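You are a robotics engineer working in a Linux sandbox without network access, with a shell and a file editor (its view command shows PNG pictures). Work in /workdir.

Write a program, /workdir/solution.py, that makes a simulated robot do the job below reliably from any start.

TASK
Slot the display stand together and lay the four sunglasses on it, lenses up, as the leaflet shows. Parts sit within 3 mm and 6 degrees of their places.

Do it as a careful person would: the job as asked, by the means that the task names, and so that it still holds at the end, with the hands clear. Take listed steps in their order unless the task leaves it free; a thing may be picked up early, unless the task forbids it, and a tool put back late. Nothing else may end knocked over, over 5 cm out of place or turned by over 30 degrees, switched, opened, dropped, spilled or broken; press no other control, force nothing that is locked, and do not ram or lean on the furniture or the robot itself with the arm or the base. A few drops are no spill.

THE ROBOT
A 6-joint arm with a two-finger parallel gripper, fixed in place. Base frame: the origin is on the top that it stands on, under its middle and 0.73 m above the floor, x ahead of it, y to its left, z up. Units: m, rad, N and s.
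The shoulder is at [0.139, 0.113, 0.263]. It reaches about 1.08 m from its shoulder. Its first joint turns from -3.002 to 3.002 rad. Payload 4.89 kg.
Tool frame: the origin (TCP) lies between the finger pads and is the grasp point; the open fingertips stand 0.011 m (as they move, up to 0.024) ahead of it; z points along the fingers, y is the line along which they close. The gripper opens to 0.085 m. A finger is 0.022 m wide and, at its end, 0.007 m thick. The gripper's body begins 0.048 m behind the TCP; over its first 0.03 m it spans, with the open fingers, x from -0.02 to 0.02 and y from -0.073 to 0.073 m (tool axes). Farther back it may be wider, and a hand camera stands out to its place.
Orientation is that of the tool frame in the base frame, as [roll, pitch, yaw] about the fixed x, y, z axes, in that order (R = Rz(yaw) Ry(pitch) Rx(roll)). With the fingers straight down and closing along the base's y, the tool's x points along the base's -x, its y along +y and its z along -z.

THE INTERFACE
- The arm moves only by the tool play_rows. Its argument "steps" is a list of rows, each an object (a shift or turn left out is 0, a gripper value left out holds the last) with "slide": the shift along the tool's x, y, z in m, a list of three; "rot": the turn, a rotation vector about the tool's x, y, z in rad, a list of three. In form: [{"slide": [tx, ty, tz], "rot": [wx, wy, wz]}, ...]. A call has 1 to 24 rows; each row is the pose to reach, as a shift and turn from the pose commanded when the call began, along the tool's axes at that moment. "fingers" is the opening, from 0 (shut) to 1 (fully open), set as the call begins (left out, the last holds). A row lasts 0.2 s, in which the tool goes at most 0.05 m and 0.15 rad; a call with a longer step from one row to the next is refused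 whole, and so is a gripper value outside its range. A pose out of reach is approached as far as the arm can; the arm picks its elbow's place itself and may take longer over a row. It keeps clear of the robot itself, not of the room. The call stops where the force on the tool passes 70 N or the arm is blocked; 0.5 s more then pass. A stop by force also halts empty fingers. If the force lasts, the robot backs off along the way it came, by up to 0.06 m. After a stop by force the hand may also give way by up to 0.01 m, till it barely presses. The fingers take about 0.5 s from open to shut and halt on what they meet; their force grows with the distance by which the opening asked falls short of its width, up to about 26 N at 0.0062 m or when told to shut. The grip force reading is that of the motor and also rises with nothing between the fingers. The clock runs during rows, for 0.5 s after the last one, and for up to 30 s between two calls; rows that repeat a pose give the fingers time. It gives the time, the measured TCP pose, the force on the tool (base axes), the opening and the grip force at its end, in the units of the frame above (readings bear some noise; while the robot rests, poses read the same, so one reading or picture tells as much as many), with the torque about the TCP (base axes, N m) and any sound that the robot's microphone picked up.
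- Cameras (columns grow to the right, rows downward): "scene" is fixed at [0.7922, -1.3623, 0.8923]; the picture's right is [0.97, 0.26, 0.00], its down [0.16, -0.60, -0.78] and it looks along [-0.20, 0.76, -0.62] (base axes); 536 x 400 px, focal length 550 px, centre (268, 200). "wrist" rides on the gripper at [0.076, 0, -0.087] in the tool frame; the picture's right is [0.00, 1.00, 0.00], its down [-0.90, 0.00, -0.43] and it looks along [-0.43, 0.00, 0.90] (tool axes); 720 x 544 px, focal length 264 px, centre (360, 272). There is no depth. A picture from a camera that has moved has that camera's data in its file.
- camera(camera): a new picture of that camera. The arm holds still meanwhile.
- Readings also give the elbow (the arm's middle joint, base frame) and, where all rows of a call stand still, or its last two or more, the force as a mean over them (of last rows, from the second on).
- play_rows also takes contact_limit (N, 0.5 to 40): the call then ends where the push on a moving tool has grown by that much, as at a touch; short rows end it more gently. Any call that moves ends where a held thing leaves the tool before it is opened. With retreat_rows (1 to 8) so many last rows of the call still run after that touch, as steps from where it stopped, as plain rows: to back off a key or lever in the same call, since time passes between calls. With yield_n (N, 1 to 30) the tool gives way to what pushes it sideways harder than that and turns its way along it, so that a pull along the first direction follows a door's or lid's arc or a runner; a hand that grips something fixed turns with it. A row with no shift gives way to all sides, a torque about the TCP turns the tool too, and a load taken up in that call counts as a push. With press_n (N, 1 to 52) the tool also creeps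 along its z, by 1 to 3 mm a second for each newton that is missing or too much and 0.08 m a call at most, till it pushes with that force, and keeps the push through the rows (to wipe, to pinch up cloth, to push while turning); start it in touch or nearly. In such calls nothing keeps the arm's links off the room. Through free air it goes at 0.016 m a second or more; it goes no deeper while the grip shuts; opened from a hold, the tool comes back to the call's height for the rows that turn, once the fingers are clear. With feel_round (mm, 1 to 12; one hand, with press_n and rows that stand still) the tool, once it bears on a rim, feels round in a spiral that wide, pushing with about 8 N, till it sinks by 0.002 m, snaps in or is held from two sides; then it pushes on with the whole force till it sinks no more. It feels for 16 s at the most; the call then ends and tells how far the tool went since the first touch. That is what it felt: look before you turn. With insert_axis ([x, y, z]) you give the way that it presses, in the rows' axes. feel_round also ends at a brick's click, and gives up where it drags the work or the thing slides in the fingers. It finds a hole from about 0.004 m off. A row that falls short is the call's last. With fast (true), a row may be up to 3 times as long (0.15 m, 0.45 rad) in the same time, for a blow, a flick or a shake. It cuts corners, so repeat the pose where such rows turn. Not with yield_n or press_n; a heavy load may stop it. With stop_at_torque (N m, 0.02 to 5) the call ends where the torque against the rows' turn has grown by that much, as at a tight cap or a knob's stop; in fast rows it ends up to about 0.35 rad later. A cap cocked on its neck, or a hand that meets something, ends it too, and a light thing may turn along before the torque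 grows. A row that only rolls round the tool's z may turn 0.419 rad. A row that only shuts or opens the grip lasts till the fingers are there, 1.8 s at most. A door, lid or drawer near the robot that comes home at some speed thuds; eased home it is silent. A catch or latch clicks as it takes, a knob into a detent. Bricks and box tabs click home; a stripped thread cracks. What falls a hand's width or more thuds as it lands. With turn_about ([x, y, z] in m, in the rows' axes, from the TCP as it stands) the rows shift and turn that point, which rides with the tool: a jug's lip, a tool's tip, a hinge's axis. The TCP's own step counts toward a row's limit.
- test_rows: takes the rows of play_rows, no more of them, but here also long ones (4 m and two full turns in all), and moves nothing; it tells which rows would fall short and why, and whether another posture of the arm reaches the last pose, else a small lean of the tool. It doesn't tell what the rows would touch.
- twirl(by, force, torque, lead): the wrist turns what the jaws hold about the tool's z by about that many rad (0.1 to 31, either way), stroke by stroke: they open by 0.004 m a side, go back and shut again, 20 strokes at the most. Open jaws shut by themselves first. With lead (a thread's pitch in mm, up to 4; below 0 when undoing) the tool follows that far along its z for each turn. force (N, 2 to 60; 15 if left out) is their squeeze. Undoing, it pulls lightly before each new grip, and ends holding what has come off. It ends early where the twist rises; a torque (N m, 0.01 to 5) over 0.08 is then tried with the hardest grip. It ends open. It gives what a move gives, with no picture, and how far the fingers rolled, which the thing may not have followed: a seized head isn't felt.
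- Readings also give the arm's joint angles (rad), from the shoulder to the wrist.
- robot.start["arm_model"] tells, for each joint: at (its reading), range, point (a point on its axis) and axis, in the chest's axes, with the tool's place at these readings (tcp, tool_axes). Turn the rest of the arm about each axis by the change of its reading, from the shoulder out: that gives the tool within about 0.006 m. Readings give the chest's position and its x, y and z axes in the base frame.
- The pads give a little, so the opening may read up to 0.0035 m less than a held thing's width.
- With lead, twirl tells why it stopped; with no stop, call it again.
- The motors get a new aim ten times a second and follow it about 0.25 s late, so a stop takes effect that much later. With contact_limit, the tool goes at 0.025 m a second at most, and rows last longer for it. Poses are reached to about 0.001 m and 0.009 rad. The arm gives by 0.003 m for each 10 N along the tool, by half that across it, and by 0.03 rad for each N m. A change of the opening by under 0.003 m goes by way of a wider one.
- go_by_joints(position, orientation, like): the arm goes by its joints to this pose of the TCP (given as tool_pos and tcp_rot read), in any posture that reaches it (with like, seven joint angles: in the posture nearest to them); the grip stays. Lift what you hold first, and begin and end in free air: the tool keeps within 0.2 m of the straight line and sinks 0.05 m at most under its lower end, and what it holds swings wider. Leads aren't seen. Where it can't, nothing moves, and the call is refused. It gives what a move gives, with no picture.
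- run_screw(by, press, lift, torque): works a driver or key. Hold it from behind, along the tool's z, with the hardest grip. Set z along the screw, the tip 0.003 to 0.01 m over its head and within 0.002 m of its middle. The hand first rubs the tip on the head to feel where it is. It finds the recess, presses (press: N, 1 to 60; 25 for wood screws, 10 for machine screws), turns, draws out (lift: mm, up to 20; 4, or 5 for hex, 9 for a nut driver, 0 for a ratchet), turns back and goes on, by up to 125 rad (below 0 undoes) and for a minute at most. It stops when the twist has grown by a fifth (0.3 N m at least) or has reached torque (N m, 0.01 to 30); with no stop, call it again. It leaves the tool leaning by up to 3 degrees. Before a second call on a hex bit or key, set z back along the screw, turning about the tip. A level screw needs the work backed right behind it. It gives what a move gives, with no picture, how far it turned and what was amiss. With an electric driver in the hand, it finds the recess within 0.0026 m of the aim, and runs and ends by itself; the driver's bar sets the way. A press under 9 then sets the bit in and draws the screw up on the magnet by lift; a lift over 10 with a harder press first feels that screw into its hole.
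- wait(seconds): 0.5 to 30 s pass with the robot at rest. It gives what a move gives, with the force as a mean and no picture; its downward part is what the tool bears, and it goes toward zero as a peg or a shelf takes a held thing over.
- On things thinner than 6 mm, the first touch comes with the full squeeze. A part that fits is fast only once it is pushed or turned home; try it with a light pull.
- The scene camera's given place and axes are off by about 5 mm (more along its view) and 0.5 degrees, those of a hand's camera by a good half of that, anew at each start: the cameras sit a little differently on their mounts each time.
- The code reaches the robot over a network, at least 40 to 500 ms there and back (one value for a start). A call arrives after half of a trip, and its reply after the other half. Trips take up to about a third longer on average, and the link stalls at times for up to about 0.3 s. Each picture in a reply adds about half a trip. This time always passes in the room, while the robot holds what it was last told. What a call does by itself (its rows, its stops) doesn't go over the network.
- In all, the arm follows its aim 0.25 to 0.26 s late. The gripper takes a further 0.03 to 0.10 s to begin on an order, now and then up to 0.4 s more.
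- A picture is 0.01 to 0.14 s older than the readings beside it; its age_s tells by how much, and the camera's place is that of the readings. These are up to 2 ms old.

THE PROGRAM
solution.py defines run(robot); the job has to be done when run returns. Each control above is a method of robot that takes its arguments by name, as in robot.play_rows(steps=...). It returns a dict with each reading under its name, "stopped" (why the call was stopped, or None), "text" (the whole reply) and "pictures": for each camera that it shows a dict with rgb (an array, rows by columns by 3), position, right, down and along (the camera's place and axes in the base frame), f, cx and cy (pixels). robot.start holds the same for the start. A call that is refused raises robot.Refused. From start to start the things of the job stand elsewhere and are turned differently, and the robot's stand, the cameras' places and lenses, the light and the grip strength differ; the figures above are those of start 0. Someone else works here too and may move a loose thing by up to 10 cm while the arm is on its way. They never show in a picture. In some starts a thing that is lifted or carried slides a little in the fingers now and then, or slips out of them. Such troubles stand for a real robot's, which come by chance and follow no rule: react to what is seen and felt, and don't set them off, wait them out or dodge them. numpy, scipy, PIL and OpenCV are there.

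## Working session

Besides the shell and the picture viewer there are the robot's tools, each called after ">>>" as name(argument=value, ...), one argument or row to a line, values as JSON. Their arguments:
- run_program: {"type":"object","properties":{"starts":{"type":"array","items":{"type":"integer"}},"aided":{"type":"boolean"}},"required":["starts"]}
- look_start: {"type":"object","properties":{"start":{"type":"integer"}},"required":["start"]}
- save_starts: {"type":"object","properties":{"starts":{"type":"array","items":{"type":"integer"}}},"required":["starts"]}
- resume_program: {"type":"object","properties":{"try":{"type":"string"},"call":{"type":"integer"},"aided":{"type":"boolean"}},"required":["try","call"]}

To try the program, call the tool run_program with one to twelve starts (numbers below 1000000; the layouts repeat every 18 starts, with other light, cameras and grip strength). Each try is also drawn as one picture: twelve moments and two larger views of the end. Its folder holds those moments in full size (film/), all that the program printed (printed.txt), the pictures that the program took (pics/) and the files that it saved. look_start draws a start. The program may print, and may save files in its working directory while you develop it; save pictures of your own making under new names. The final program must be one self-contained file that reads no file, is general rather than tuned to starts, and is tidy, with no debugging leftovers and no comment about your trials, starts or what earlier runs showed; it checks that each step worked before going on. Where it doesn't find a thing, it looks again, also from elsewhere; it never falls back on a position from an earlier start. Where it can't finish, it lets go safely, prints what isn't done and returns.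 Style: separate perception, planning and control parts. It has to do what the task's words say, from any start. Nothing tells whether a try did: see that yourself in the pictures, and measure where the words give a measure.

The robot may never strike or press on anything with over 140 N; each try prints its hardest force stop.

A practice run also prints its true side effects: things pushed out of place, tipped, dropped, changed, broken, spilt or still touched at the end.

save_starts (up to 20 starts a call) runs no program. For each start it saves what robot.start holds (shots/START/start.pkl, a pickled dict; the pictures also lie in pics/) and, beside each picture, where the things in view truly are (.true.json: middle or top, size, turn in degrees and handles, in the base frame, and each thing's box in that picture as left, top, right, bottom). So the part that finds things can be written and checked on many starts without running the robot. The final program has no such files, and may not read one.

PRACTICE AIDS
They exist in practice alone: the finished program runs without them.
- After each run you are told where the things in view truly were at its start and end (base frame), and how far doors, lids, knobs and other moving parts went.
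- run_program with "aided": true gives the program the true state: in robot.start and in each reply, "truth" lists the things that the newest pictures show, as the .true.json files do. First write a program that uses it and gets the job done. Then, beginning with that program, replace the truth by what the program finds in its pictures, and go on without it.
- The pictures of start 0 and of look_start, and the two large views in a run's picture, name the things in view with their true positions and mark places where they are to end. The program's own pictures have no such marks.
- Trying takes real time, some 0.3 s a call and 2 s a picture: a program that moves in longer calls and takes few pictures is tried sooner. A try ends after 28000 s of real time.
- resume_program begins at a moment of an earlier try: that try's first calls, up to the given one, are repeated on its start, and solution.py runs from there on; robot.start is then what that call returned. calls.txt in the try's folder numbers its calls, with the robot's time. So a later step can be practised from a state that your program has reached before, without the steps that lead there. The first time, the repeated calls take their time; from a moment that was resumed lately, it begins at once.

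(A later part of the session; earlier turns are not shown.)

```bash
cd /workdir/tmp; cat src/b_perception.py
```

```text
# ======================================================================================================================
# Perception
# ======================================================================================================================

NOMINAL_MOUNT = np.array([[0, -0.9028, -0.43, 76.4], [1, 0, 0, 0], [0, -0.43, 0.9028, -87.8], [0, 0, 0, 1]])
GAMMA, DIRECTIONS = 2.2, 12
ANY_WAY = 5, 5, 5, 0.2, 0.2, 0.2

# Ranges of log(red / green), log(blue / green) and log brightness, all relative to the grey table.
COLOURS = {
    'walnut': ((0.15, 0.38), (-0.33, -0.04), (-1.1, 0.0)),
    'birch': ((-0.06, 0.2), (-0.45, -0.12), (-0.4, 1.2)),
    'teal': ((-1.1, -0.22), (-0.1, 0.12), (-1.3, 0.5)),
    'black': ((-0.25, 0.3), (-0.2, 0.3), (-3.0, -0.7)),
    'grey': ((-0.07, 0.07), (-0.09, 0.09), (-0.9, 0.7)),
    'paper': ((-0.1, 0.12), (-0.14, 0.1), (-0.8, 1.5)),
    'white': ((-0.06, 0.06), (-0.06, 0.06), (0.25, 1.5)),
    'green': ((-1.2, -0.3), (-0.7, -0.2), (-0.6, 0.6)),
    'purple': ((0.1, 0.6), (0.3, 1.1), (-0.6, 0.7)),
    'yellow': ((-0.02, 0.36), (-2.0, -0.52), (-0.5, 1.2)),
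}
# The colours that bright sunlight may bleach out of a picture.
PALE = 'birch', 'grey', 'paper', 'white', 'yellow'


def finger_reach(opening):
    """How far the fingertips stand ahead of the tool's origin."""
    return np.sqrt(57.5 ** 2 - (opening / 2 - 5.7) ** 2) - 33.0


@functools.cache
def hand_solid(opening):
    tip, half = finger_reach(opening), opening / 2
    blocks = [box(40, 2 * max(67, half + 32), (tip - 102, tip - 66)), box(78, 90, (tip - 300, tip - 102)),
              box((39, 100), 40, (-130, -70)), box((-57, -39), 36, (-120, -77))]
    for side in (-1, 1):
        for width, inner, outer, low, high in ((22, 0, 7.5, 0, 13), (22, 0, 12.5, 13, 28), (24, 0, 13.5, 28, 37),
                                               (32, 0, 24, 37, 44), (34, 0, 32, 44, 54), (38, 0, 38, 54, 66)):
            blocks.append(box(width, (side * (half + inner), side * (half + outer)), (tip - high, tip - low)))
    return Solid(blocks)


@functools.cache
def hand_points(opening):
    hand = hand_solid(opening)
    return np.vstack([*map(corners, hand.blocks), hand.edge_points(10.0)[::3, 0]])


class Camera:
    """What is learnt about the wrist camera on the job: how it sits on its mount, and its colour cast."""

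    def __init__(self):
        self.correction = np.eye(4)
        self.cast = np.zeros(2)


class View:
    """One wrist picture, with the maps that shapes are matched against."""

    def __init__(self, picture, opening, camera):
        self.camera = camera
        self.focal = picture['f']
        self.centre = np.array([picture['cx'], picture['cy']]) - 0.5
        self.reported = np.eye(4)
        axes = np.array([picture[name] for name in ('right', 'down', 'along')]).T
        self.reported[:3, :3] = Rotation.from_matrix(axes).as_matrix()
        self.reported[:3, 3] = 1000 * np.array(picture['position'])
        self.tool = self.reported @ inv(NOMINAL_MOUNT)
        self.hand = hand_solid(opening)
        self.image = np.asarray(picture['rgb'], np.uint8)
        self.light = ((np.arange(256, dtype=np.float32) / 255) ** GAMMA)[self.image]
        logs = self._logs()
        self.chroma = (logs[..., ::2] - logs[..., 1:2]).astype(np.float16)
        self.brightness = (logs.max(2) - np.median(logs[:len(logs) // 2].max(2))).astype(np.float16)
        self._colour_maps = {}

    def _logs(self):
        return np.log(cv2.GaussianBlur(self.image.astype(np.float32), (0, 0), 0.8) + 16)

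    def edge_distance(self):
        """For each direction and pixel, how many quarter pixels away the nearest edge is that runs that way."""
        slope_x, slope_y = (cv2.Sobel(self._logs(), cv2.CV_32F, *order) / 8 for order in ((1, 0), (0, 1)))
        noise = np.median(np.hypot(slope_x, slope_y).max(2))
        threshold = 1000 * max(0.02, 3.5 * noise)
        edges = cv2.Canny((1000 * slope_x).astype(np.int16), (1000 * slope_y).astype(np.int16), 0.6 * threshold,
                          threshold, L2gradient=True)
        doubled = np.arctan2((2 * slope_x * slope_y).sum(2), (slope_x ** 2 - slope_y ** 2).sum(2))
        maps = []
        for k in range(DIRECTIONS):
            elsewhere = (edges == 0) | (abs(wrapped(doubled - 2 * np.pi * k / DIRECTIONS)) > 0.6)
            gaps = cv2.distanceTransform(elsewhere.astype(np.uint8), cv2.DIST_L2, 5)
            maps.append((4 * gaps + 0.5).clip(0, 255).astype(np.uint8))
        return np.array(maps)

    @property
    def pose(self):
        return self.reported @ self.camera.correction

    def pixels(self, seen):
        """The pixels of points given in the camera's frame."""
        return seen[..., :2] / np.maximum(seen[..., 2:], 1.0) * self.focal + self.centre

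    def project(self, points):
        return self.pixels(carry(inv(self.pose), points))

    def covered_by(self, bodies):
        """The pixels that (solid, pose) pairs cover, with a narrow border."""
        covered = np.zeros(self.image.shape[:2], np.uint8)
        for solid, pose in bodies:
            for block in solid.blocks:
                seen = carry(inv(self.pose) @ pose, corners(block))
                if seen[:, 2].min() > 5:
                    cv2.fillConvexPoly(covered, cv2.convexHull(self.pixels(seen).astype(np.int32)), 1)
        return cv2.dilate(covered, np.ones((3, 3), np.uint8)) > 0

    def free_area(self):
        """Where the picture shows neither its own border nor the hand."""
        return np.pad(~self.covered_by([(self.hand, self.tool)])[5:-5, 5:-5], 5)

    def limited_to(self, region, but):
        """The same view, showing only a region, and there not what some bodies cover."""
        view, table = copy.copy(self), Solid([np.minimum(region, (np.inf, np.inf, 20))])
        view.free_area = self.free_area & self.covered_by([(table, np.eye(4))]) & ~self.covered_by(but)
        view.edge_distance = self.edge_distance
        return view

    def index(self, pixels):
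        rows, columns = self.image.shape[:2]
        whole = (pixels + 0.5).astype(np.int32)
        return whole[..., 1].clip(0, rows - 1), whole[..., 0].clip(0, columns - 1)

    def visible(self, points, bodies):
        """Which points show in the picture, given the (solid, pose) pairs that may hide them."""
        shown = self.free_area[self.index(self.project(points))]
        for solid, pose in bodies:
            local = inv(pose)
            shown[shown] = solid.thickness_between(carry(local, self.pose[:3, 3]), carry(local, points[shown])) < 0.3
        return shown

    def _colour_map(self, colour, slack):
        if (colour, slack) not in self._colour_maps:
            if slack:
                match = cv2.dilate(self._colour_map(colour, 0), np.ones((2 * slack + 1,) * 2, np.uint8))
            else:
                features = np.dstack([self.chroma, self.brightness]) - np.float32([*self.camera.cast, 0])
                low, high = np.float32(COLOURS[colour]).T
                excess = np.maximum(low - features, features - high).clip(0) / np.float32([0.05, 0.05, 0.15])
                match = (255 * np.exp(-0.5 * (excess ** 2).sum(2))).astype(np.uint8)
                match[(self.image[..., :2] > 245).all(2)] = 255 * (colour in PALE)
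            self._colour_maps[colour, slack] = match
        return self._colour_maps[colour, slack]

    def colour_match(self, colour, index, slack=0):
        """For some pixels, how well one within the slack round each fits a named colour, from 0 to 1."""
        return self._colour_map(colour, slack)[index] / np.float32(255)

    def nearest_edges(self, pixels, normals, reach):
        """Searches along the normals; gives the offset of the best colour step and its strength.

        Steps are located in linear light, where blur spreads them evenly to both sides.
        """
        offsets = np.arange(-reach - 1, reach + 1.01, 0.25)
        profile = 0
        for aside in (-1, 0, 1):
            line = (pixels + aside * normals[:, ::-1] * (1, -1))[:, None] + normals[:, None] * offsets[:, None]
            profile = profile + cv2.remap(self.light, line.astype(np.float32), None, cv2.INTER_CUBIC).clip(0) / 3
        slope, strength = (np.linalg.norm(p[:, 4:] - p[:, :-4], axis=2) for p in (profile, 255 * profile ** (1 / GAMMA)))
        before, at, after, offsets = slope[:, :-2], slope[:, 1:-1], slope[:, 2:], offsets[3:-3]
        peaks = np.where((at >= before) & (at > after), strength[:, 1:-1], 0)
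        best = np.arange(len(pixels)), (np.sqrt(peaks) * np.exp(-0.5 * (offsets / reach) ** 2)).argmax(1)
        fraction = 0.5 * (before - after)[best] / np.minimum((before - 2 * at + after)[best], -1e-9)
        return offsets[best[1]] + 0.25 * fraction.clip(-1, 1), peaks[best]


def learn_colour_cast(view, area):
    """The commonest tint within an area of the grey table is the camera's cast."""
    (x0, y0), (x1, y1) = area
    points = np.array(list(itertools.product(np.arange(x0, x1, 5), np.arange(y0, y1, 5), [0])))
    tints = view.chroma[view.index(view.project(points[view.visible(points, [])]))].astype(np.float32)
    crowd = (np.linalg.norm(tints[::20, None] - tints, axis=2) < 0.04).sum(1)
    view.camera.cast = tints[np.linalg.norm(tints - tints[::20][crowd.argmax()], axis=1) < 0.06].mean(0)


class EdgeMatches:
    """The visible edge points of a posed shape, each paired with an edge in one picture."""

    def __init__(self, view, shape, pose, others, reach):
        self.view = view
        bodies = shape.bodies_at(pose) + list(others)
        points, tangents = shape.edges[:, 0], shape.edges[:, 1]
        shown = view.visible(carry(pose, points), bodies)
        pixels = view.project(carry(pose, points))
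        along = view.project(carry(pose, points + 0.1 * tangents)) - pixels
        length = np.linalg.norm(along, axis=1)
        shown &= length > 0.015
        direction = abs(tangents[shown]).argmax(1)
        shares = np.bincount(direction)[direction] ** -0.5
        self.visible, self.all_shares = shown.sum(), shares.sum()
        points, pixels = points[shown], pixels[shown]
        normals = along[shown, ::-1] * (1, -1) / length[shown, None]
        offsets, strength = view.nearest_edges(pixels, normals, reach) if shown.any() else np.zeros((2, 0))
        found = strength > 5
        self.points, self.normals, self.shares = points[found], normals[found], shares[found]
        self.targets = (pixels + normals * offsets[:, None])[found]
        self.crispness = (strength[found] / 25).clip(0, 1)
        self.weights = self.crispness * (length[shown][found] * 10).clip(0, 1)

    def residuals(self, pose):
        """Pixel errors, and their derivatives by a twist of the body and by one of the camera."""
        relative = inv(self.view.pose) @ pose
        seen = carry(relative, self.points)
        errors = ((self.view.pixels(seen) - self.targets) * self.normals).sum(1)
        depth = seen[:, 2:]
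        pull = np.c_[self.normals, -(self.normals * seen[:, :2]).sum(1, keepdims=True) / depth]
        pull *= self.view.focal / depth
        local = pull @ relative[:3, :3]
        return errors, np.c_[local, np.cross(self.points, local)], -np.c_[pull, np.cross(seen, pull)]


class Fit:
    """A measured pose, with the shares of its edges that are found, that are crisp, and of patches that match."""

    def __init__(self, pose, support, crispness, tint, visible):
        self.pose, self.support, self.tint, self.visible = pose, support, tint, visible
        self.outline = (support + crispness) / 2
        self.score = self.outline * tint if visible >= 25 else 0.0

    def good(self, least_outline):
        return self.outline > least_outline and self.score > 0.3


def tint_share(shape, pose, views, others):
    """The share of the visible patches that have the right colour, for the colour that does worst."""
    placed, shares = shape.at(pose), []
    for colour, rows in placed.patches.items():
        matches = []
        for view in views:
            sight = view.pose[:3, 3] - rows[:, 0]
            points = rows[(sight * rows[:, 1]).sum(1) > 0.25 * np.linalg.norm(sight, axis=1), 0]
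            points = points[view.visible(points, placed.bodies + list(others))]
            matches += list(view.colour_match(colour, view.index(view.project(points))))
        shares.append((sum(matches) + 0.5) / (len(matches) + 1))
    return min(shares)


def refine(shape, guess, views, freedom, others=(), reaches=(3, 2, 1.5), calibrate=False):
    """Fits a shape to the edges in the views.

    The freedom tells how far the pose may be expected to lie from the guess along and about each of its axes.
    With calibrate, the way the camera sits on its mount is fitted too.
    """
    pose, camera = guess, views[0].camera
    mount_freedom = np.repeat((5.0, 0.01), 3) if calibrate else np.zeros(6)
    prior = 1 / np.maximum(np.r_[freedom, mount_freedom], 1e-7) ** 2
    for reach in reaches:
        matches = [EdgeMatches(view, shape, pose, others, reach) for view in views]
        weights = np.concatenate([match.weights for match in matches])
        for _ in range(5):
            errors, by_body, by_camera = map(np.concatenate, zip(*(match.residuals(pose) for match in matches)))
            jacobian = np.c_[by_body, by_camera]
            weighted = jacobian.T * weights / (1 + (errors / (0.3 * reach)) ** 2)
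            offset = np.r_[twist_of(inv(guess) @ pose), twist_of(camera.correction) * calibrate]
            step = -np.linalg.solve(weighted @ jacobian + np.diag(prior), weighted @ errors + prior * offset)
            pose = pose @ motion(step[:6])
            camera.correction = camera.correction @ motion(step[6:] * calibrate)
    shares = np.concatenate([match.shares for match in matches]) * (abs(errors) < 1)
    shares /= max(sum(match.all_shares for match in matches), 1)
    return Fit(pose, shares.sum(), shares @ np.concatenate([match.crispness for match in matches]),
               tint_share(shape, pose, views, others), sum(match.visible for match in matches))


def refine_lengthwise(shape, guess, views, freedom, others):
    """Fits a shape of which little shows where it lies along x, as when a plate is seen edge-on."""
    fits = [refine(shape, guess @ frame(x), views, freedom, others, (4, 2, 1.5)) for x in np.arange(-18, 19, 1.5)]
    return max(fits, key=lambda fit: fit.score - 0.04 * np.log1p(distance(fit.pose, guess) / 1.5))


def thinned(rows, count):
    return rows[np.random.default_rng(0).permutation(len(rows))[:count]].astype(np.float32)


def seen_from(view, poses, rows):
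    """Rows of a point and some directions, in the camera's frame, for each of many poses."""
    relative = (inv(view.pose) @ poses).astype(np.float32)
    turned = [rows[:, k] @ relative[:, :3, :3].transpose(0, 2, 1) for k in range(rows.shape[1])]
    turned[0] += relative[:, None, :3, 3]
    return turned


def facing(points, normals):
    return (points * normals).sum(2) < 0


def colour_scores(shape, poses, views, tolerance):
    """For each pose, about what share of the patches fall on their colour."""
    scores, up = np.ones(len(poses)), poses[:, 2, :3].mean(0)
    for colour, rows in shape.patches.items():
        upward = rows[:, 1] @ up * (np.linalg.norm(up) > 0.95)
        rows = np.vstack([thinned(rows[upward > 0.5], 14), thinned(rows[abs(upward) <= 0.5], 28)])[:28]
        total, count = 0.0, 2.0
        for view in views:
            points, normals = seen_from(view, poses, rows)
            index = view.index(view.pixels(points))
            shown = view.free_area[index] & facing(points, normals)
            slack = int(0.5 * tolerance * view.focal / max(np.median(points[:, 0, 2]), 80) + 0.5)
            total, count = total + (view.colour_match(colour, index, slack) * shown).sum(1), count + shown.sum(1)
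        scores = np.minimum(scores, total / count)
    return scores


def edge_scores(shape, poses, views, tolerance):
    """For each pose, about what share of the edges fall near an edge that runs their way."""
    direction = abs(shape.edges[:, 1]).argmax(1)
    rows = np.vstack([thinned(shape.edges[direction == k], 40) for k in range(3)])
    total, count = 0.0, 20.0
    for view in views:
        points, tangents, *normals = seen_from(view, poses, rows)
        index = view.index(view.pixels(points))
        shown = view.free_area[index] & (facing(points, normals[0]) | facing(points, normals[1]))
        along = tangents[..., :2] * points[..., 2:] - points[..., :2] * tangents[..., 2:]
        direction = np.rint(np.arctan2(-along[..., 0], along[..., 1]) * DIRECTIONS / np.pi).astype(int) % DIRECTIONS
        slack = 0.7 + 0.5 * tolerance * view.focal / np.maximum(points[..., 2], 40)
        near = np.exp(-0.5 * (view.edge_distance[(direction, *index)] / (4 * slack)) ** 2)
        total, count = total + (near * shown).sum(1), count + shown.sum(1)
    return total / count


def in_chunks(function, rows):
    """Applies a function to a few thousand rows at a time, which keeps the memory needed small."""
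    return np.concatenate([function(chunk) for chunk in np.array_split(rows, len(rows) // 3000 + 1)])


def unit_twist(shape, least_lever):
    """The shifts and turns that each move a shape by about a millimetre."""
    levers = [np.linalg.norm(np.delete(shape.edges[:, 0], axis, 1), axis=1).max() for axis in range(3)]
    return 1 / np.r_[1, 1, 1, np.maximum(levers, least_lever) * 0.7]


def best_poses(shape, guess, views, extent, tolerance, count):
    """The best distinct poses on a grid about the guess, whose cells move the shape by about the tolerance."""
    cell = tolerance * unit_twist(shape, 40)
    axes = [np.linspace(-size, size, 2 * int(np.ceil(size / step)) + 1, dtype=np.float32)
            for size, step in zip(extent, cell)]
    twists = np.stack(np.meshgrid(*axes, copy=False), -1).reshape(-1, 6)
    scores = in_chunks(lambda chunk: colour_scores(shape, guess @ motion(chunk), views, tolerance), twists)
    keep = np.argsort(-scores)[:max((scores > 0.5).sum(), 2000)]
    twists, scores = twists[keep], np.sqrt(scores[keep])
    scores *= in_chunks(lambda chunk: edge_scores(shape, guess @ motion(chunk), views, tolerance), twists)
    found = []
    while len(found) < count and scores.max() > 0:
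        best = twists[scores.argmax()]
        found.append(guess @ motion(best))
        scores[(abs(twists - best) < 2.5 * cell).all(1)] = 0
    return found, cell * (np.array(extent) > 0)


def search(shape, guess, views, extent, others=(), count=2, freedom=None):
    """Fits of a shape within an extent along and about the axes of a guess, the best first."""
    extent = np.array(extent, float)
    tolerance = np.clip(extent[:3].max() / 6, 1.2, 7)
    poses, cell = best_poses(shape, guess, views, extent, tolerance, count)
    if tolerance > 2:
        poses = [closer for pose in poses for closer in best_poses(shape, pose, views, 1.2 * cell, tolerance / 3.5, 2)[0]]
    fits = [refine(shape, pose, views, extent if freedom is None else freedom, others) for pose in poses]
    return sorted(fits, key=lambda fit: -fit.score)


def poses_on_colour(shape, views, region, rng, count=60000):
    """Random poses that put some patch of a shape at a spot in a region that has its colour in all the views.

    Every other one lies squarely on one of its faces.
    """
    def odds_of(points):
        matches, sightings = 0.0, 0.5
        for view in views:
            index = view.index(view.project(points))
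            shown = view.free_area[index]
            matches, sightings = matches + view.colour_match(colour, index, 1) * shown, sightings + shown
        return (matches / sightings) ** 6 + 1e-12

    colour, patches = next(iter(shape.patches.items()))
    spots = rng.uniform(*region, (10 * count, 3))
    odds = in_chunks(odds_of, spots)
    angles = rng.uniform(-1, 1, (count, 3)) * np.pi
    angles[:, 1] = np.arcsin(angles[:, 1] / np.pi)
    angles[::2, :2] = np.round(angles[::2, :2] / (np.pi / 2)) * np.pi / 2
    poses = motion(np.c_[np.zeros((count, 3)), Rotation.from_euler('xyz', angles).as_rotvec()])
    anchors = (poses[:, :3, :3] @ rng.choice(patches[:, 0], count)[..., None])[..., 0]
    poses[:, :3, 3] = rng.choice(spots, count, p=odds / odds.sum()) - anchors
    return poses


def varied_best(poses, scores, count, alike):
    """The best poses, of which only so many may lie alike."""
    poses = poses[np.argsort(-scores)]
    cells = np.round(np.c_[poses[:, :3, 3] / 40, abs(poses[:, 2, :3]) * 1.5, abs(poses[:, 0, :3]) * 1.5])
    cells = np.unique(cells, axis=0, return_inverse=True)[1].ravel()
    return poses[np.tril(cells[:, None] == cells).sum(1) <= alike][:count]


def search_any_way_up(shape, views, region, relief, alike, others):
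    """Fits of a shape that rests anyhow on a relief in a region, the best first. Alike are bodies of the same colour.

    The best of many random poses are varied again and again, each time by less.
    """
    def first_scores(chunk):
        placed = outline @ chunk[:, :3, :3].transpose(0, 2, 1) + chunk[:, None, :3, 3]
        return colour_scores(shape, chunk, masked, tolerance) * relief.carries(placed, tolerance + 3)

    rng, masked = np.random.default_rng(0), [view.limited_to(region, alike) for view in views]
    poses = poses_on_colour(shape, masked, region, rng)
    outline = thinned(np.vstack([carry(place, solid.surface()) for solid, place in shape.bodies]), 120)
    for tolerance in 14 * 0.7 ** np.arange(8):
        scores = in_chunks(first_scores, poses)
        keep = np.argsort(-scores)[:4000]
        scores = scores[keep] * np.sqrt(edge_scores(shape, poses[keep], masked, tolerance))
        best = varied_best(poses[keep], scores, 240, 12)
        twists = 0.4 * tolerance * unit_twist(shape, 12) * rng.normal(size=(40 * len(best), 6))
        poses = np.vstack([best, np.repeat(best, 40, 0) @ motion(twists)])
    fits = [refine(shape, pose, views, ANY_WAY, others) for pose in varied_best(best, -np.arange(len(best)), 12, 1)]
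    return sorted(fits, key=lambda fit: -fit.score)
```

```bash
cd /workdir/tmp; cat src/c_bench.py
```

```text
WORK_AREA = frame(400, -370), (260, 470)
HOLDER_LEVEL = Solid([box(4000, 4000, (0, 19))]), np.eye(4)
CERTAIN, PLAUSIBLE = 0.55, 0.35


class Setback(Exception):
    """A step did not go as planned."""


class Item:
    """A thing at a pose. A part is astray when it has fallen or been laid down, and may then lie any way up."""

    def __init__(self, kind, pose, astray=False):
        self.kind, self.pose, self.astray, self.seen = kind, pose, astray, True

    @property
    def middle(self):
        return carry(self.pose, self.kind.middle)

    @property
    def lengthwise(self):
        """A level frame at its middle, with x along its length."""
        x, y, _ = self.pose[:3, self.kind.size.argmax()]
        return frame(*self.middle, yaw=np.arctan2(y, x))

    @property
    def bodies(self):
        return self.kind.shape.bodies_at(self.pose)

    @property
    def points(self):
        return carry(self.pose, self.kind.points)


class Bench:
    """Where everything is, as last seen."""

    def __init__(self):
        self.base = None
        self.fitted = {}
        self.loose = []
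        self.holders = []
        self.leaflet = None
        self.layby = None

    def items(self):
        return [item for item in (self.base, *self.fitted.values(), *self.loose, *self.holders, self.leaflet) if item]

    def points(self, but=None):
        return np.vstack([item.points for item in self.items() if item is not but])

    def missing(self, kind):
        """How many parts of a kind are neither fitted nor known to lie somewhere."""
        return sum(seat.kind is kind for seat in SEATS) - sum(item.kind is kind for item in self.items())

    def bodies(self, but=None):
        return [body for item in self.items() if item is not but for body in item.bodies]

    def remove(self, item):
        self.loose = [other for other in self.loose if other is not item]
        self.fitted = {seat: other for seat, other in self.fitted.items() if other is not item}

    def spot_base(self, view):
        learn_colour_cast(view, ((200, -750), (550, -50)))
        fits = search(BASE.shape, frame(400, -400), [view], (220, 300, 0, 0, 0, np.pi), count=6)
        if not fits or fits[0].score < 0.15:
            raise Setback('the base is not in view')
        self.base = Item(BASE, fits[0].pose)

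    def calibrate(self, turned, others):
        """Fits the base and the camera's mount together, from views with the tool turned different ways and others."""
        camera, views = turned[0].camera, turned + others
        camera.correction = np.eye(4)
        seen = [search(BASE.shape, self.base.pose, [view], (25, 25, 0, 0, 0, 0.03), count=3) for view in turned]
        if not all(seen):
            raise Setback('the base is not in view')
        equations = np.vstack([np.c_[np.eye(2), -view.tool[:2, :2]] for view in turned])
        middle_and_shift = np.linalg.lstsq(equations, np.concatenate([fits[0].pose[:2, 3] for fits in seen]), None)[0]
        results = []
        for turn in (0, np.pi):
            camera.correction = inv(NOMINAL_MOUNT) @ frame(*middle_and_shift[2:]) @ NOMINAL_MOUNT
            fit = refine(BASE.shape, frame(*middle_and_shift[:2], yaw=heading(self.base.pose) + turn), views,
                         (10, 10, 0, 0, 0, 0.05), reaches=(10, 7, 4, 2.5, 1.5, 1.5), calibrate=True)
            results.append((fit, camera.correction))
        fit, camera.correction = max(results, key=lambda result: result[0].support)
        self.base.pose = fit.pose
        if any(refine(BASE.shape, fit.pose, [view], np.zeros(6), reaches=(1.5,)).support < 0.85 for view in turned):
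            raise Setback('the views of the base disagree')

    def is_new(self, kind, pose):
        """Whether a part at a pose would be another than those of its kind that are known."""
        return not any((abs((inv(item.pose) @ pose)[:3, 3]) < 0.8 * kind.size + 10).all()
                       for item in self.items() if item.kind is kind)

    def upright_fits(self, kind, views, turn):
        """Fits of parts that wait the right way up anywhere in the work area, turned from lengthwise by up to so much."""
        middle, extent = WORK_AREA
        return search(kind.shape, raised(middle, kind.rest_height), views, (*extent, 0, 0, 0, turn),
                      [HOLDER_LEVEL] * kind.in_holder, 2 * self.missing(kind) + 4)

    def spot_loose(self, kind, views):
        """Finds the parts of a kind as they are laid out: lengthwise, or turned any way if they stand in no holder."""
        for turn, least in [(0.45, CERTAIN)] if kind.in_holder else [(0.45, 0.65), (np.pi, CERTAIN)]:
            for fit in self.upright_fits(kind, views, turn) if self.missing(kind) else []:
                if self.missing(kind) and fit.good(least) and self.is_new(kind, fit.pose):
                    self.loose.append(Item(kind, fit.pose))

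    def confirm_loose(self, views):
        """Forgets the loose parts that are plainly not where they were."""
        for item in self.loose:
            kind = item.kind
            others = self.bodies(but=item) if item.astray else [HOLDER_LEVEL] * kind.in_holder
            fit = refine(kind.shape, item.pose, views, (1, 1, 0, 0, 0, 0.01), others)
            if not fit.good(0.45):
                self.remove(item)

    def spot_missing(self, kind, views):
        """Looks for one more part of a kind, which may lie anywhere and any way up; tells whether it was found."""
        colour = next(iter(kind.shape.patches))
        alike = [body for item in self.items() if colour in item.kind.shape.patches for body in item.bodies]
        points = self.points()
        region = box((100, points[:, 0].max() + 45), (points[:, 1].min() - 45, 450), (0, 130))
        fallen = search_any_way_up(kind.shape, views, region, Relief(points, 10), alike, self.bodies())
        upright = [fit for fit in self.upright_fits(kind, views, 0.45 if kind.in_holder else np.pi)
                   if self.is_new(kind, fit.pose)]
        fits = [fit for fit in fallen + upright if fit.good(CERTAIN) and fit.visible > 60]
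        if fits:
            fit = max(fits, key=lambda fit: fit.score - 0.1 * (fit in fallen))
            self.loose.append(Item(kind, fit.pose, astray=fit in fallen))
        return bool(fits)

    def spot_leaflet(self, views):
        fits = search(LEAFLET.shape, frame(160, -460), views, (140, 160, 0, 0, 0, 0.45), self.bodies(), 4)
        if fits and fits[0].good(CERTAIN):
            self.leaflet = Item(LEAFLET, fits[0].pose)

    def infer_holders(self):
        """Each holder lies where it accounts for the most parts."""
        for kind, places in HOLDERS.items():
            parts = [item for item in self.loose if item.kind in places]

            def votes(pose):
                return sum(np.linalg.norm((inv(pose) @ part.pose)[:2, 3] - places[part.kind], axis=1).min() < 4
                           for part in parts)

            poses = [frame(*part.pose[:2, 3], yaw=heading(part.pose) + turn) @ frame(-x, -y)
                     for part in parts for x, y in places[part.kind] for turn in (0, np.pi)]
            self.holders += [Item(kind, max(poses, key=votes))] if poses else []

    def spot_layby(self, view):
        """Finds the table's front edge, and the bare stretch along it that is nearest to the stand.

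        The lay-by's frame has its origin on the edge, and x pointing out over the floor.
        """
        fits = search(TABLE_RIM, frame(*view.tool[:2, 3]), [view], (200, 0, 0, 0, 0, 0.2), self.bodies(), 4)
        edges = [fit.pose for fit in fits if fit.good(CERTAIN)]
        area = np.array(list(itertools.product(range(-230, -10, 5), range(-150, 151, 5), [0])))
        for edge, along in itertools.product(sorted(edges, key=lambda edge: -edge[0, 3]), range(-200, 300, 10)):
            points = carry(edge @ frame(y=along), area)
            shown = view.visible(points, [])
            bare = view.colour_match('grey', view.index(view.project(points[shown])))
            if shown.mean() > 0.7 and bare.mean() > 0.97:
                self.layby = edge @ frame(y=along + 20)
                return
        raise Setback('there is no room to lay a part down')

    def examine(self, item, views):
        """Measures a part that is astray; tells whether it is there. Its ends or sides may have been mixed up."""
        kind, others = item.kind, self.bodies(but=item)
        middle = frame(*kind.points.min(0) + kind.size / 2)
        turns = [np.eye(4), *HALF_TURNS.values()]
        turns += [turn @ frame(yaw=np.pi / 2) for turn in turns if kind is POST]
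        found = search(kind.shape.at(inv(item.lengthwise) @ item.pose), item.lengthwise, views,
                       (12, 12, 8, 0, 0, 0.08), others, 2, ANY_WAY)
        guesses = [item.pose] + [fit.pose @ inv(item.lengthwise) @ item.pose for fit in found[:1]]
        fits = [refine(kind.shape, guess @ middle @ turn @ inv(middle), views, ANY_WAY, others, (5, 3, 2, 1.5))
                for guess in guesses for turn in turns]
        fit = max(fits, key=lambda fit: fit.score)
        doubt = 0.04 if kind in GLASSES or part_gap(item, fit.pose, self.points(but=item)) < 5 else 0.2
        fit = max([fit, *resting_fits(kind, fit.pose, views, others)], key=lambda f: f.score - doubt * (f is fit))
        if fit.good(CERTAIN):
            item.pose = fit.pose
        return fit.good(CERTAIN)

    def locate(self, item, views):
        """Measures a loose part near its last place; tells whether it is there."""
        kind, turn = item.kind, 0.2
        if kind is POST:
            self.align_with_rack(item)
            turn = 0.0
        others = [body for other in self.items() if other.kind is not kind for body in other.bodies]
        others += [HOLDER_LEVEL] * kind.in_holder
        freedom = 5, 5, 0.3, 0.02, 0.002, 0.01 + turn / 5
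        fits = search(kind.shape, item.pose, views, (20, 24, 0, 0, 0, turn), others, 6, freedom)
        fits.append(refine_lengthwise(kind.shape, item.pose, views, freedom, others))
        fit = max(fits, key=lambda fit: fit.score)
        if fit.good(CERTAIN):
            item.pose = fit.pose
        return fit.good(CERTAIN)

    def still_there(self, item, view):
        fit = refine(item.kind.shape, item.pose, [view], (3, 3, 1, 0.02, 0.02, 0.03), self.bodies(but=item), (5, 3, 1.5))
        return fit.good(CERTAIN) and distance(fit.pose, item.pose) < 3

    def align_with_rack(self, post):
        """A post is too slim to show its heading well, but stands square to the sign in the same rack."""
        for sign in self.loose:
            if sign.kind is SIGN:
                post.pose = post.pose @ frame(yaw=wrapped(2 * (heading(sign.pose) - heading(post.pose))) / 2)

    def find_stand(self, views):
        """Looks for the stand within a hand's length of its last place."""
        shape = self.stand_shape()
        fits = [refine(shape, self.base.pose, views, (3, 3, 0, 0, 0, 0.02))]
        if fits[0].support < 0.75:
            fits += search(shape, self.base.pose, views, (130, 130, 0, 0, 0, 0.6), count=4)
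        fit = max(fits, key=lambda fit: fit.support)
        if fit.support < CERTAIN:
            raise Setback('the stand is not in view')
        self.shift_stand(fit.pose)

    def stand_shape(self, but=None):
        return Shape.join([item.kind.shape.at(inv(self.base.pose) @ item.pose)
                           for item in (self.base, *self.fitted.values()) if item is not but])

    def follow_stand(self, views, others=(), but=None):
        """Measures the stand, which may have slid on the table."""
        others = [body for item in (*self.loose, but) if item for body in item.bodies] + list(others)
        fit = refine(self.stand_shape(but), self.base.pose, views, (3, 3, 0, 0, 0, 0.02), others, (5, 3, 2, 1.5))
        if fit.support < CERTAIN:
            raise Setback('the stand is not where it was')
        self.shift_stand(fit.pose)

    def shift_stand(self, pose):
        shift = pose @ inv(self.base.pose)
        for item in (self.base, *self.fitted.values()):
            item.pose = shift @ item.pose

    def follow_supports(self, seat, views, others=()):
        """Measures the parts that a seat lies on, which have some play in their slots."""
        for item in [self.fitted[support] for support in seat.supports] or [self.base]:
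            freedom = {BASE: (0.5, 0.5, 0, 0, 0, 0.002), CHEEK: (0.7, 0.5, 0, 0.01, 0, 0.002),
                       POST: (0.7, 0.7, 0, 0.01, 0.01, 0.02)}[item.kind]
            fit = refine(item.kind.shape, item.pose, views, freedom, self.bodies(but=item) + list(others))
            if fit.score > PLAUSIBLE:
                item.pose = fit.pose

    def target(self, seat):
        """The pose in which a part fits the stand as it now is."""
        if not seat.supports:
            return self.base.pose @ seat.place
        x, _, z = seat.place[:3, 3]
        first, second = (carry(self.fitted[support].pose @ inv(support.place), np.array([x, support.place[1, 3], z]))
                         for support in seat.supports)
        return frame(*(first + second)[:2] / 2, z, yaw=np.arctan2(*(second - first)[1::-1]))

    def upright_target(self, seat):
        """The target, shifted to where its supports do not lean. Cheeks lean only sideways, posts either way."""
        target = self.target(seat)
        along, across = (inv(target) @ self.base.pose @ seat.place)[:2, 3]
        return target @ frame(along, across * (seat.kind is SIGN))

    def measure_held(self, kind, hold, view):
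        """The pose of a held part in the tool's frame.

        An upright part is seen end-on, which does not show how far it has slid down. A flat one may also have tipped.
        """
        shape, others = kind.shape.at(hold), self.bodies()
        fit = refine_lengthwise(shape, view.tool, [view], (1, 0.3, 0.3, 0.005, 0.002, 0.005), others)
        if not kind.in_holder:
            slid = search(shape, along_fingers(view.tool, 4), [view], (8, 0, 8, 0, 0.2, 0), others, 3,
                          (3, 0.3, 3, 0.005, 0.05, 0.005))
            fit = max([fit, *slid[:1]], key=lambda other: other.outline - 0.05 * (other is not fit))
            if fit.outline < 0.4:
                raise Setback(f'the {kind.name} is not as it was in the fingers')
        return inv(view.tool) @ fit.pose @ hold

    def measure_placed(self, seat, views):
        """Measures a part that has been let go at or above its seat; tells whether it sits in it."""
        item, home = self.fitted[seat], self.target(seat)
        kind, others, freedom = item.kind, self.bodies(but=item), (3, 3, 5, 0.03, 0.05, 0.03)
        play = (3, 3, 0, 0.03, 0.01, 0.05) if kind in GLASSES else (1.5, 1.5, 0, 0.01, 0.01 * (kind is POST), 0.02)
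        seated = max((refine(kind.shape, guess, views, play, others, (4, 2, 1.5))
                      for guess in (home, level_with(home, item.pose))), key=lambda fit: fit.score)
        fits = [refine(kind.shape, guess, views, freedom, others) for guess in (home, item.pose)]
        fits += search(kind.shape, raised(home, 6), views, (10, 6, 8, 0, 0.08, 0), others, 2, freedom)
        lifted = [fit for fit in fits if fit.score > seated.score + 0.05 and fit.pose[2, 3] > home[2, 3] - 1.5
                  and ((carry(fit.pose, kind.points) - carry(home, kind.points))[:, 2].max() > 2.5
                       or distance(fit.pose, seated.pose) > 4)]
        fit = max([seated, *lifted], key=lambda fit: fit.score)
        item.seen = fit.score > PLAUSIBLE
        if item.seen:
            item.pose = fit.pose
        error = twist_of(inv(self.base.pose @ seat.place) @ fit.pose)
        return item.seen and fit is seated and np.linalg.norm(error[:3]) < 2.2 and np.linalg.norm(error[3:]) < 0.07


def part_gap(item, pose, obstacles):
    """How close a part at a pose comes to some points."""
    return min(solid.gap_to(carry(inv(place), obstacles)) for solid, place in item.kind.shape.bodies_at(pose))


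def level_with(home, pose):
    """A pose at the height of home and upright, with the place and heading of another."""
    return frame(*pose[:2, 3], home[2, 3], yaw=heading(pose))


def squared(kind, pose, axis):
    """A part's pose, tipped about its middle till one of its axes is vertical."""
    up, middle = pose[2, :3], frame(*kind.middle)
    turn = np.cross(np.eye(3)[axis] * np.sign(up[axis]), up)
    return pose @ middle @ motion(np.r_[0, 0, 0, turn / np.sinc(np.arccos(min(abs(up[axis]), 1)) / np.pi)]) @ inv(middle)


def resting_fits(kind, pose, views, others):
    """Yields fits of a part that is nearly level, taking it to rest squarely on the table or on a thing near it."""
    up = abs(pose[2, :3])
    pose = squared(kind, pose, up.argmax())
    points, level = carry(pose, kind.points), frame(*pose[:3, 3])
    tops = [carry(place, solid.blocks[:, 1])[:, 2] for solid, place in others
            if solid.gap_to(carry(inv(place), points)) < 5]
    for drop in np.unique(np.concatenate([[0], *tops]).round()) - points[:, 2].min():
        if up.max() > 0.98 and abs(drop) < 5:
            fit = refine(kind.shape.at(inv(level) @ pose), raised(level, drop), views, (3, 3, 0, 0, 0, 0.05), others)
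            fit.pose = fit.pose @ inv(level) @ pose
            yield fit
```

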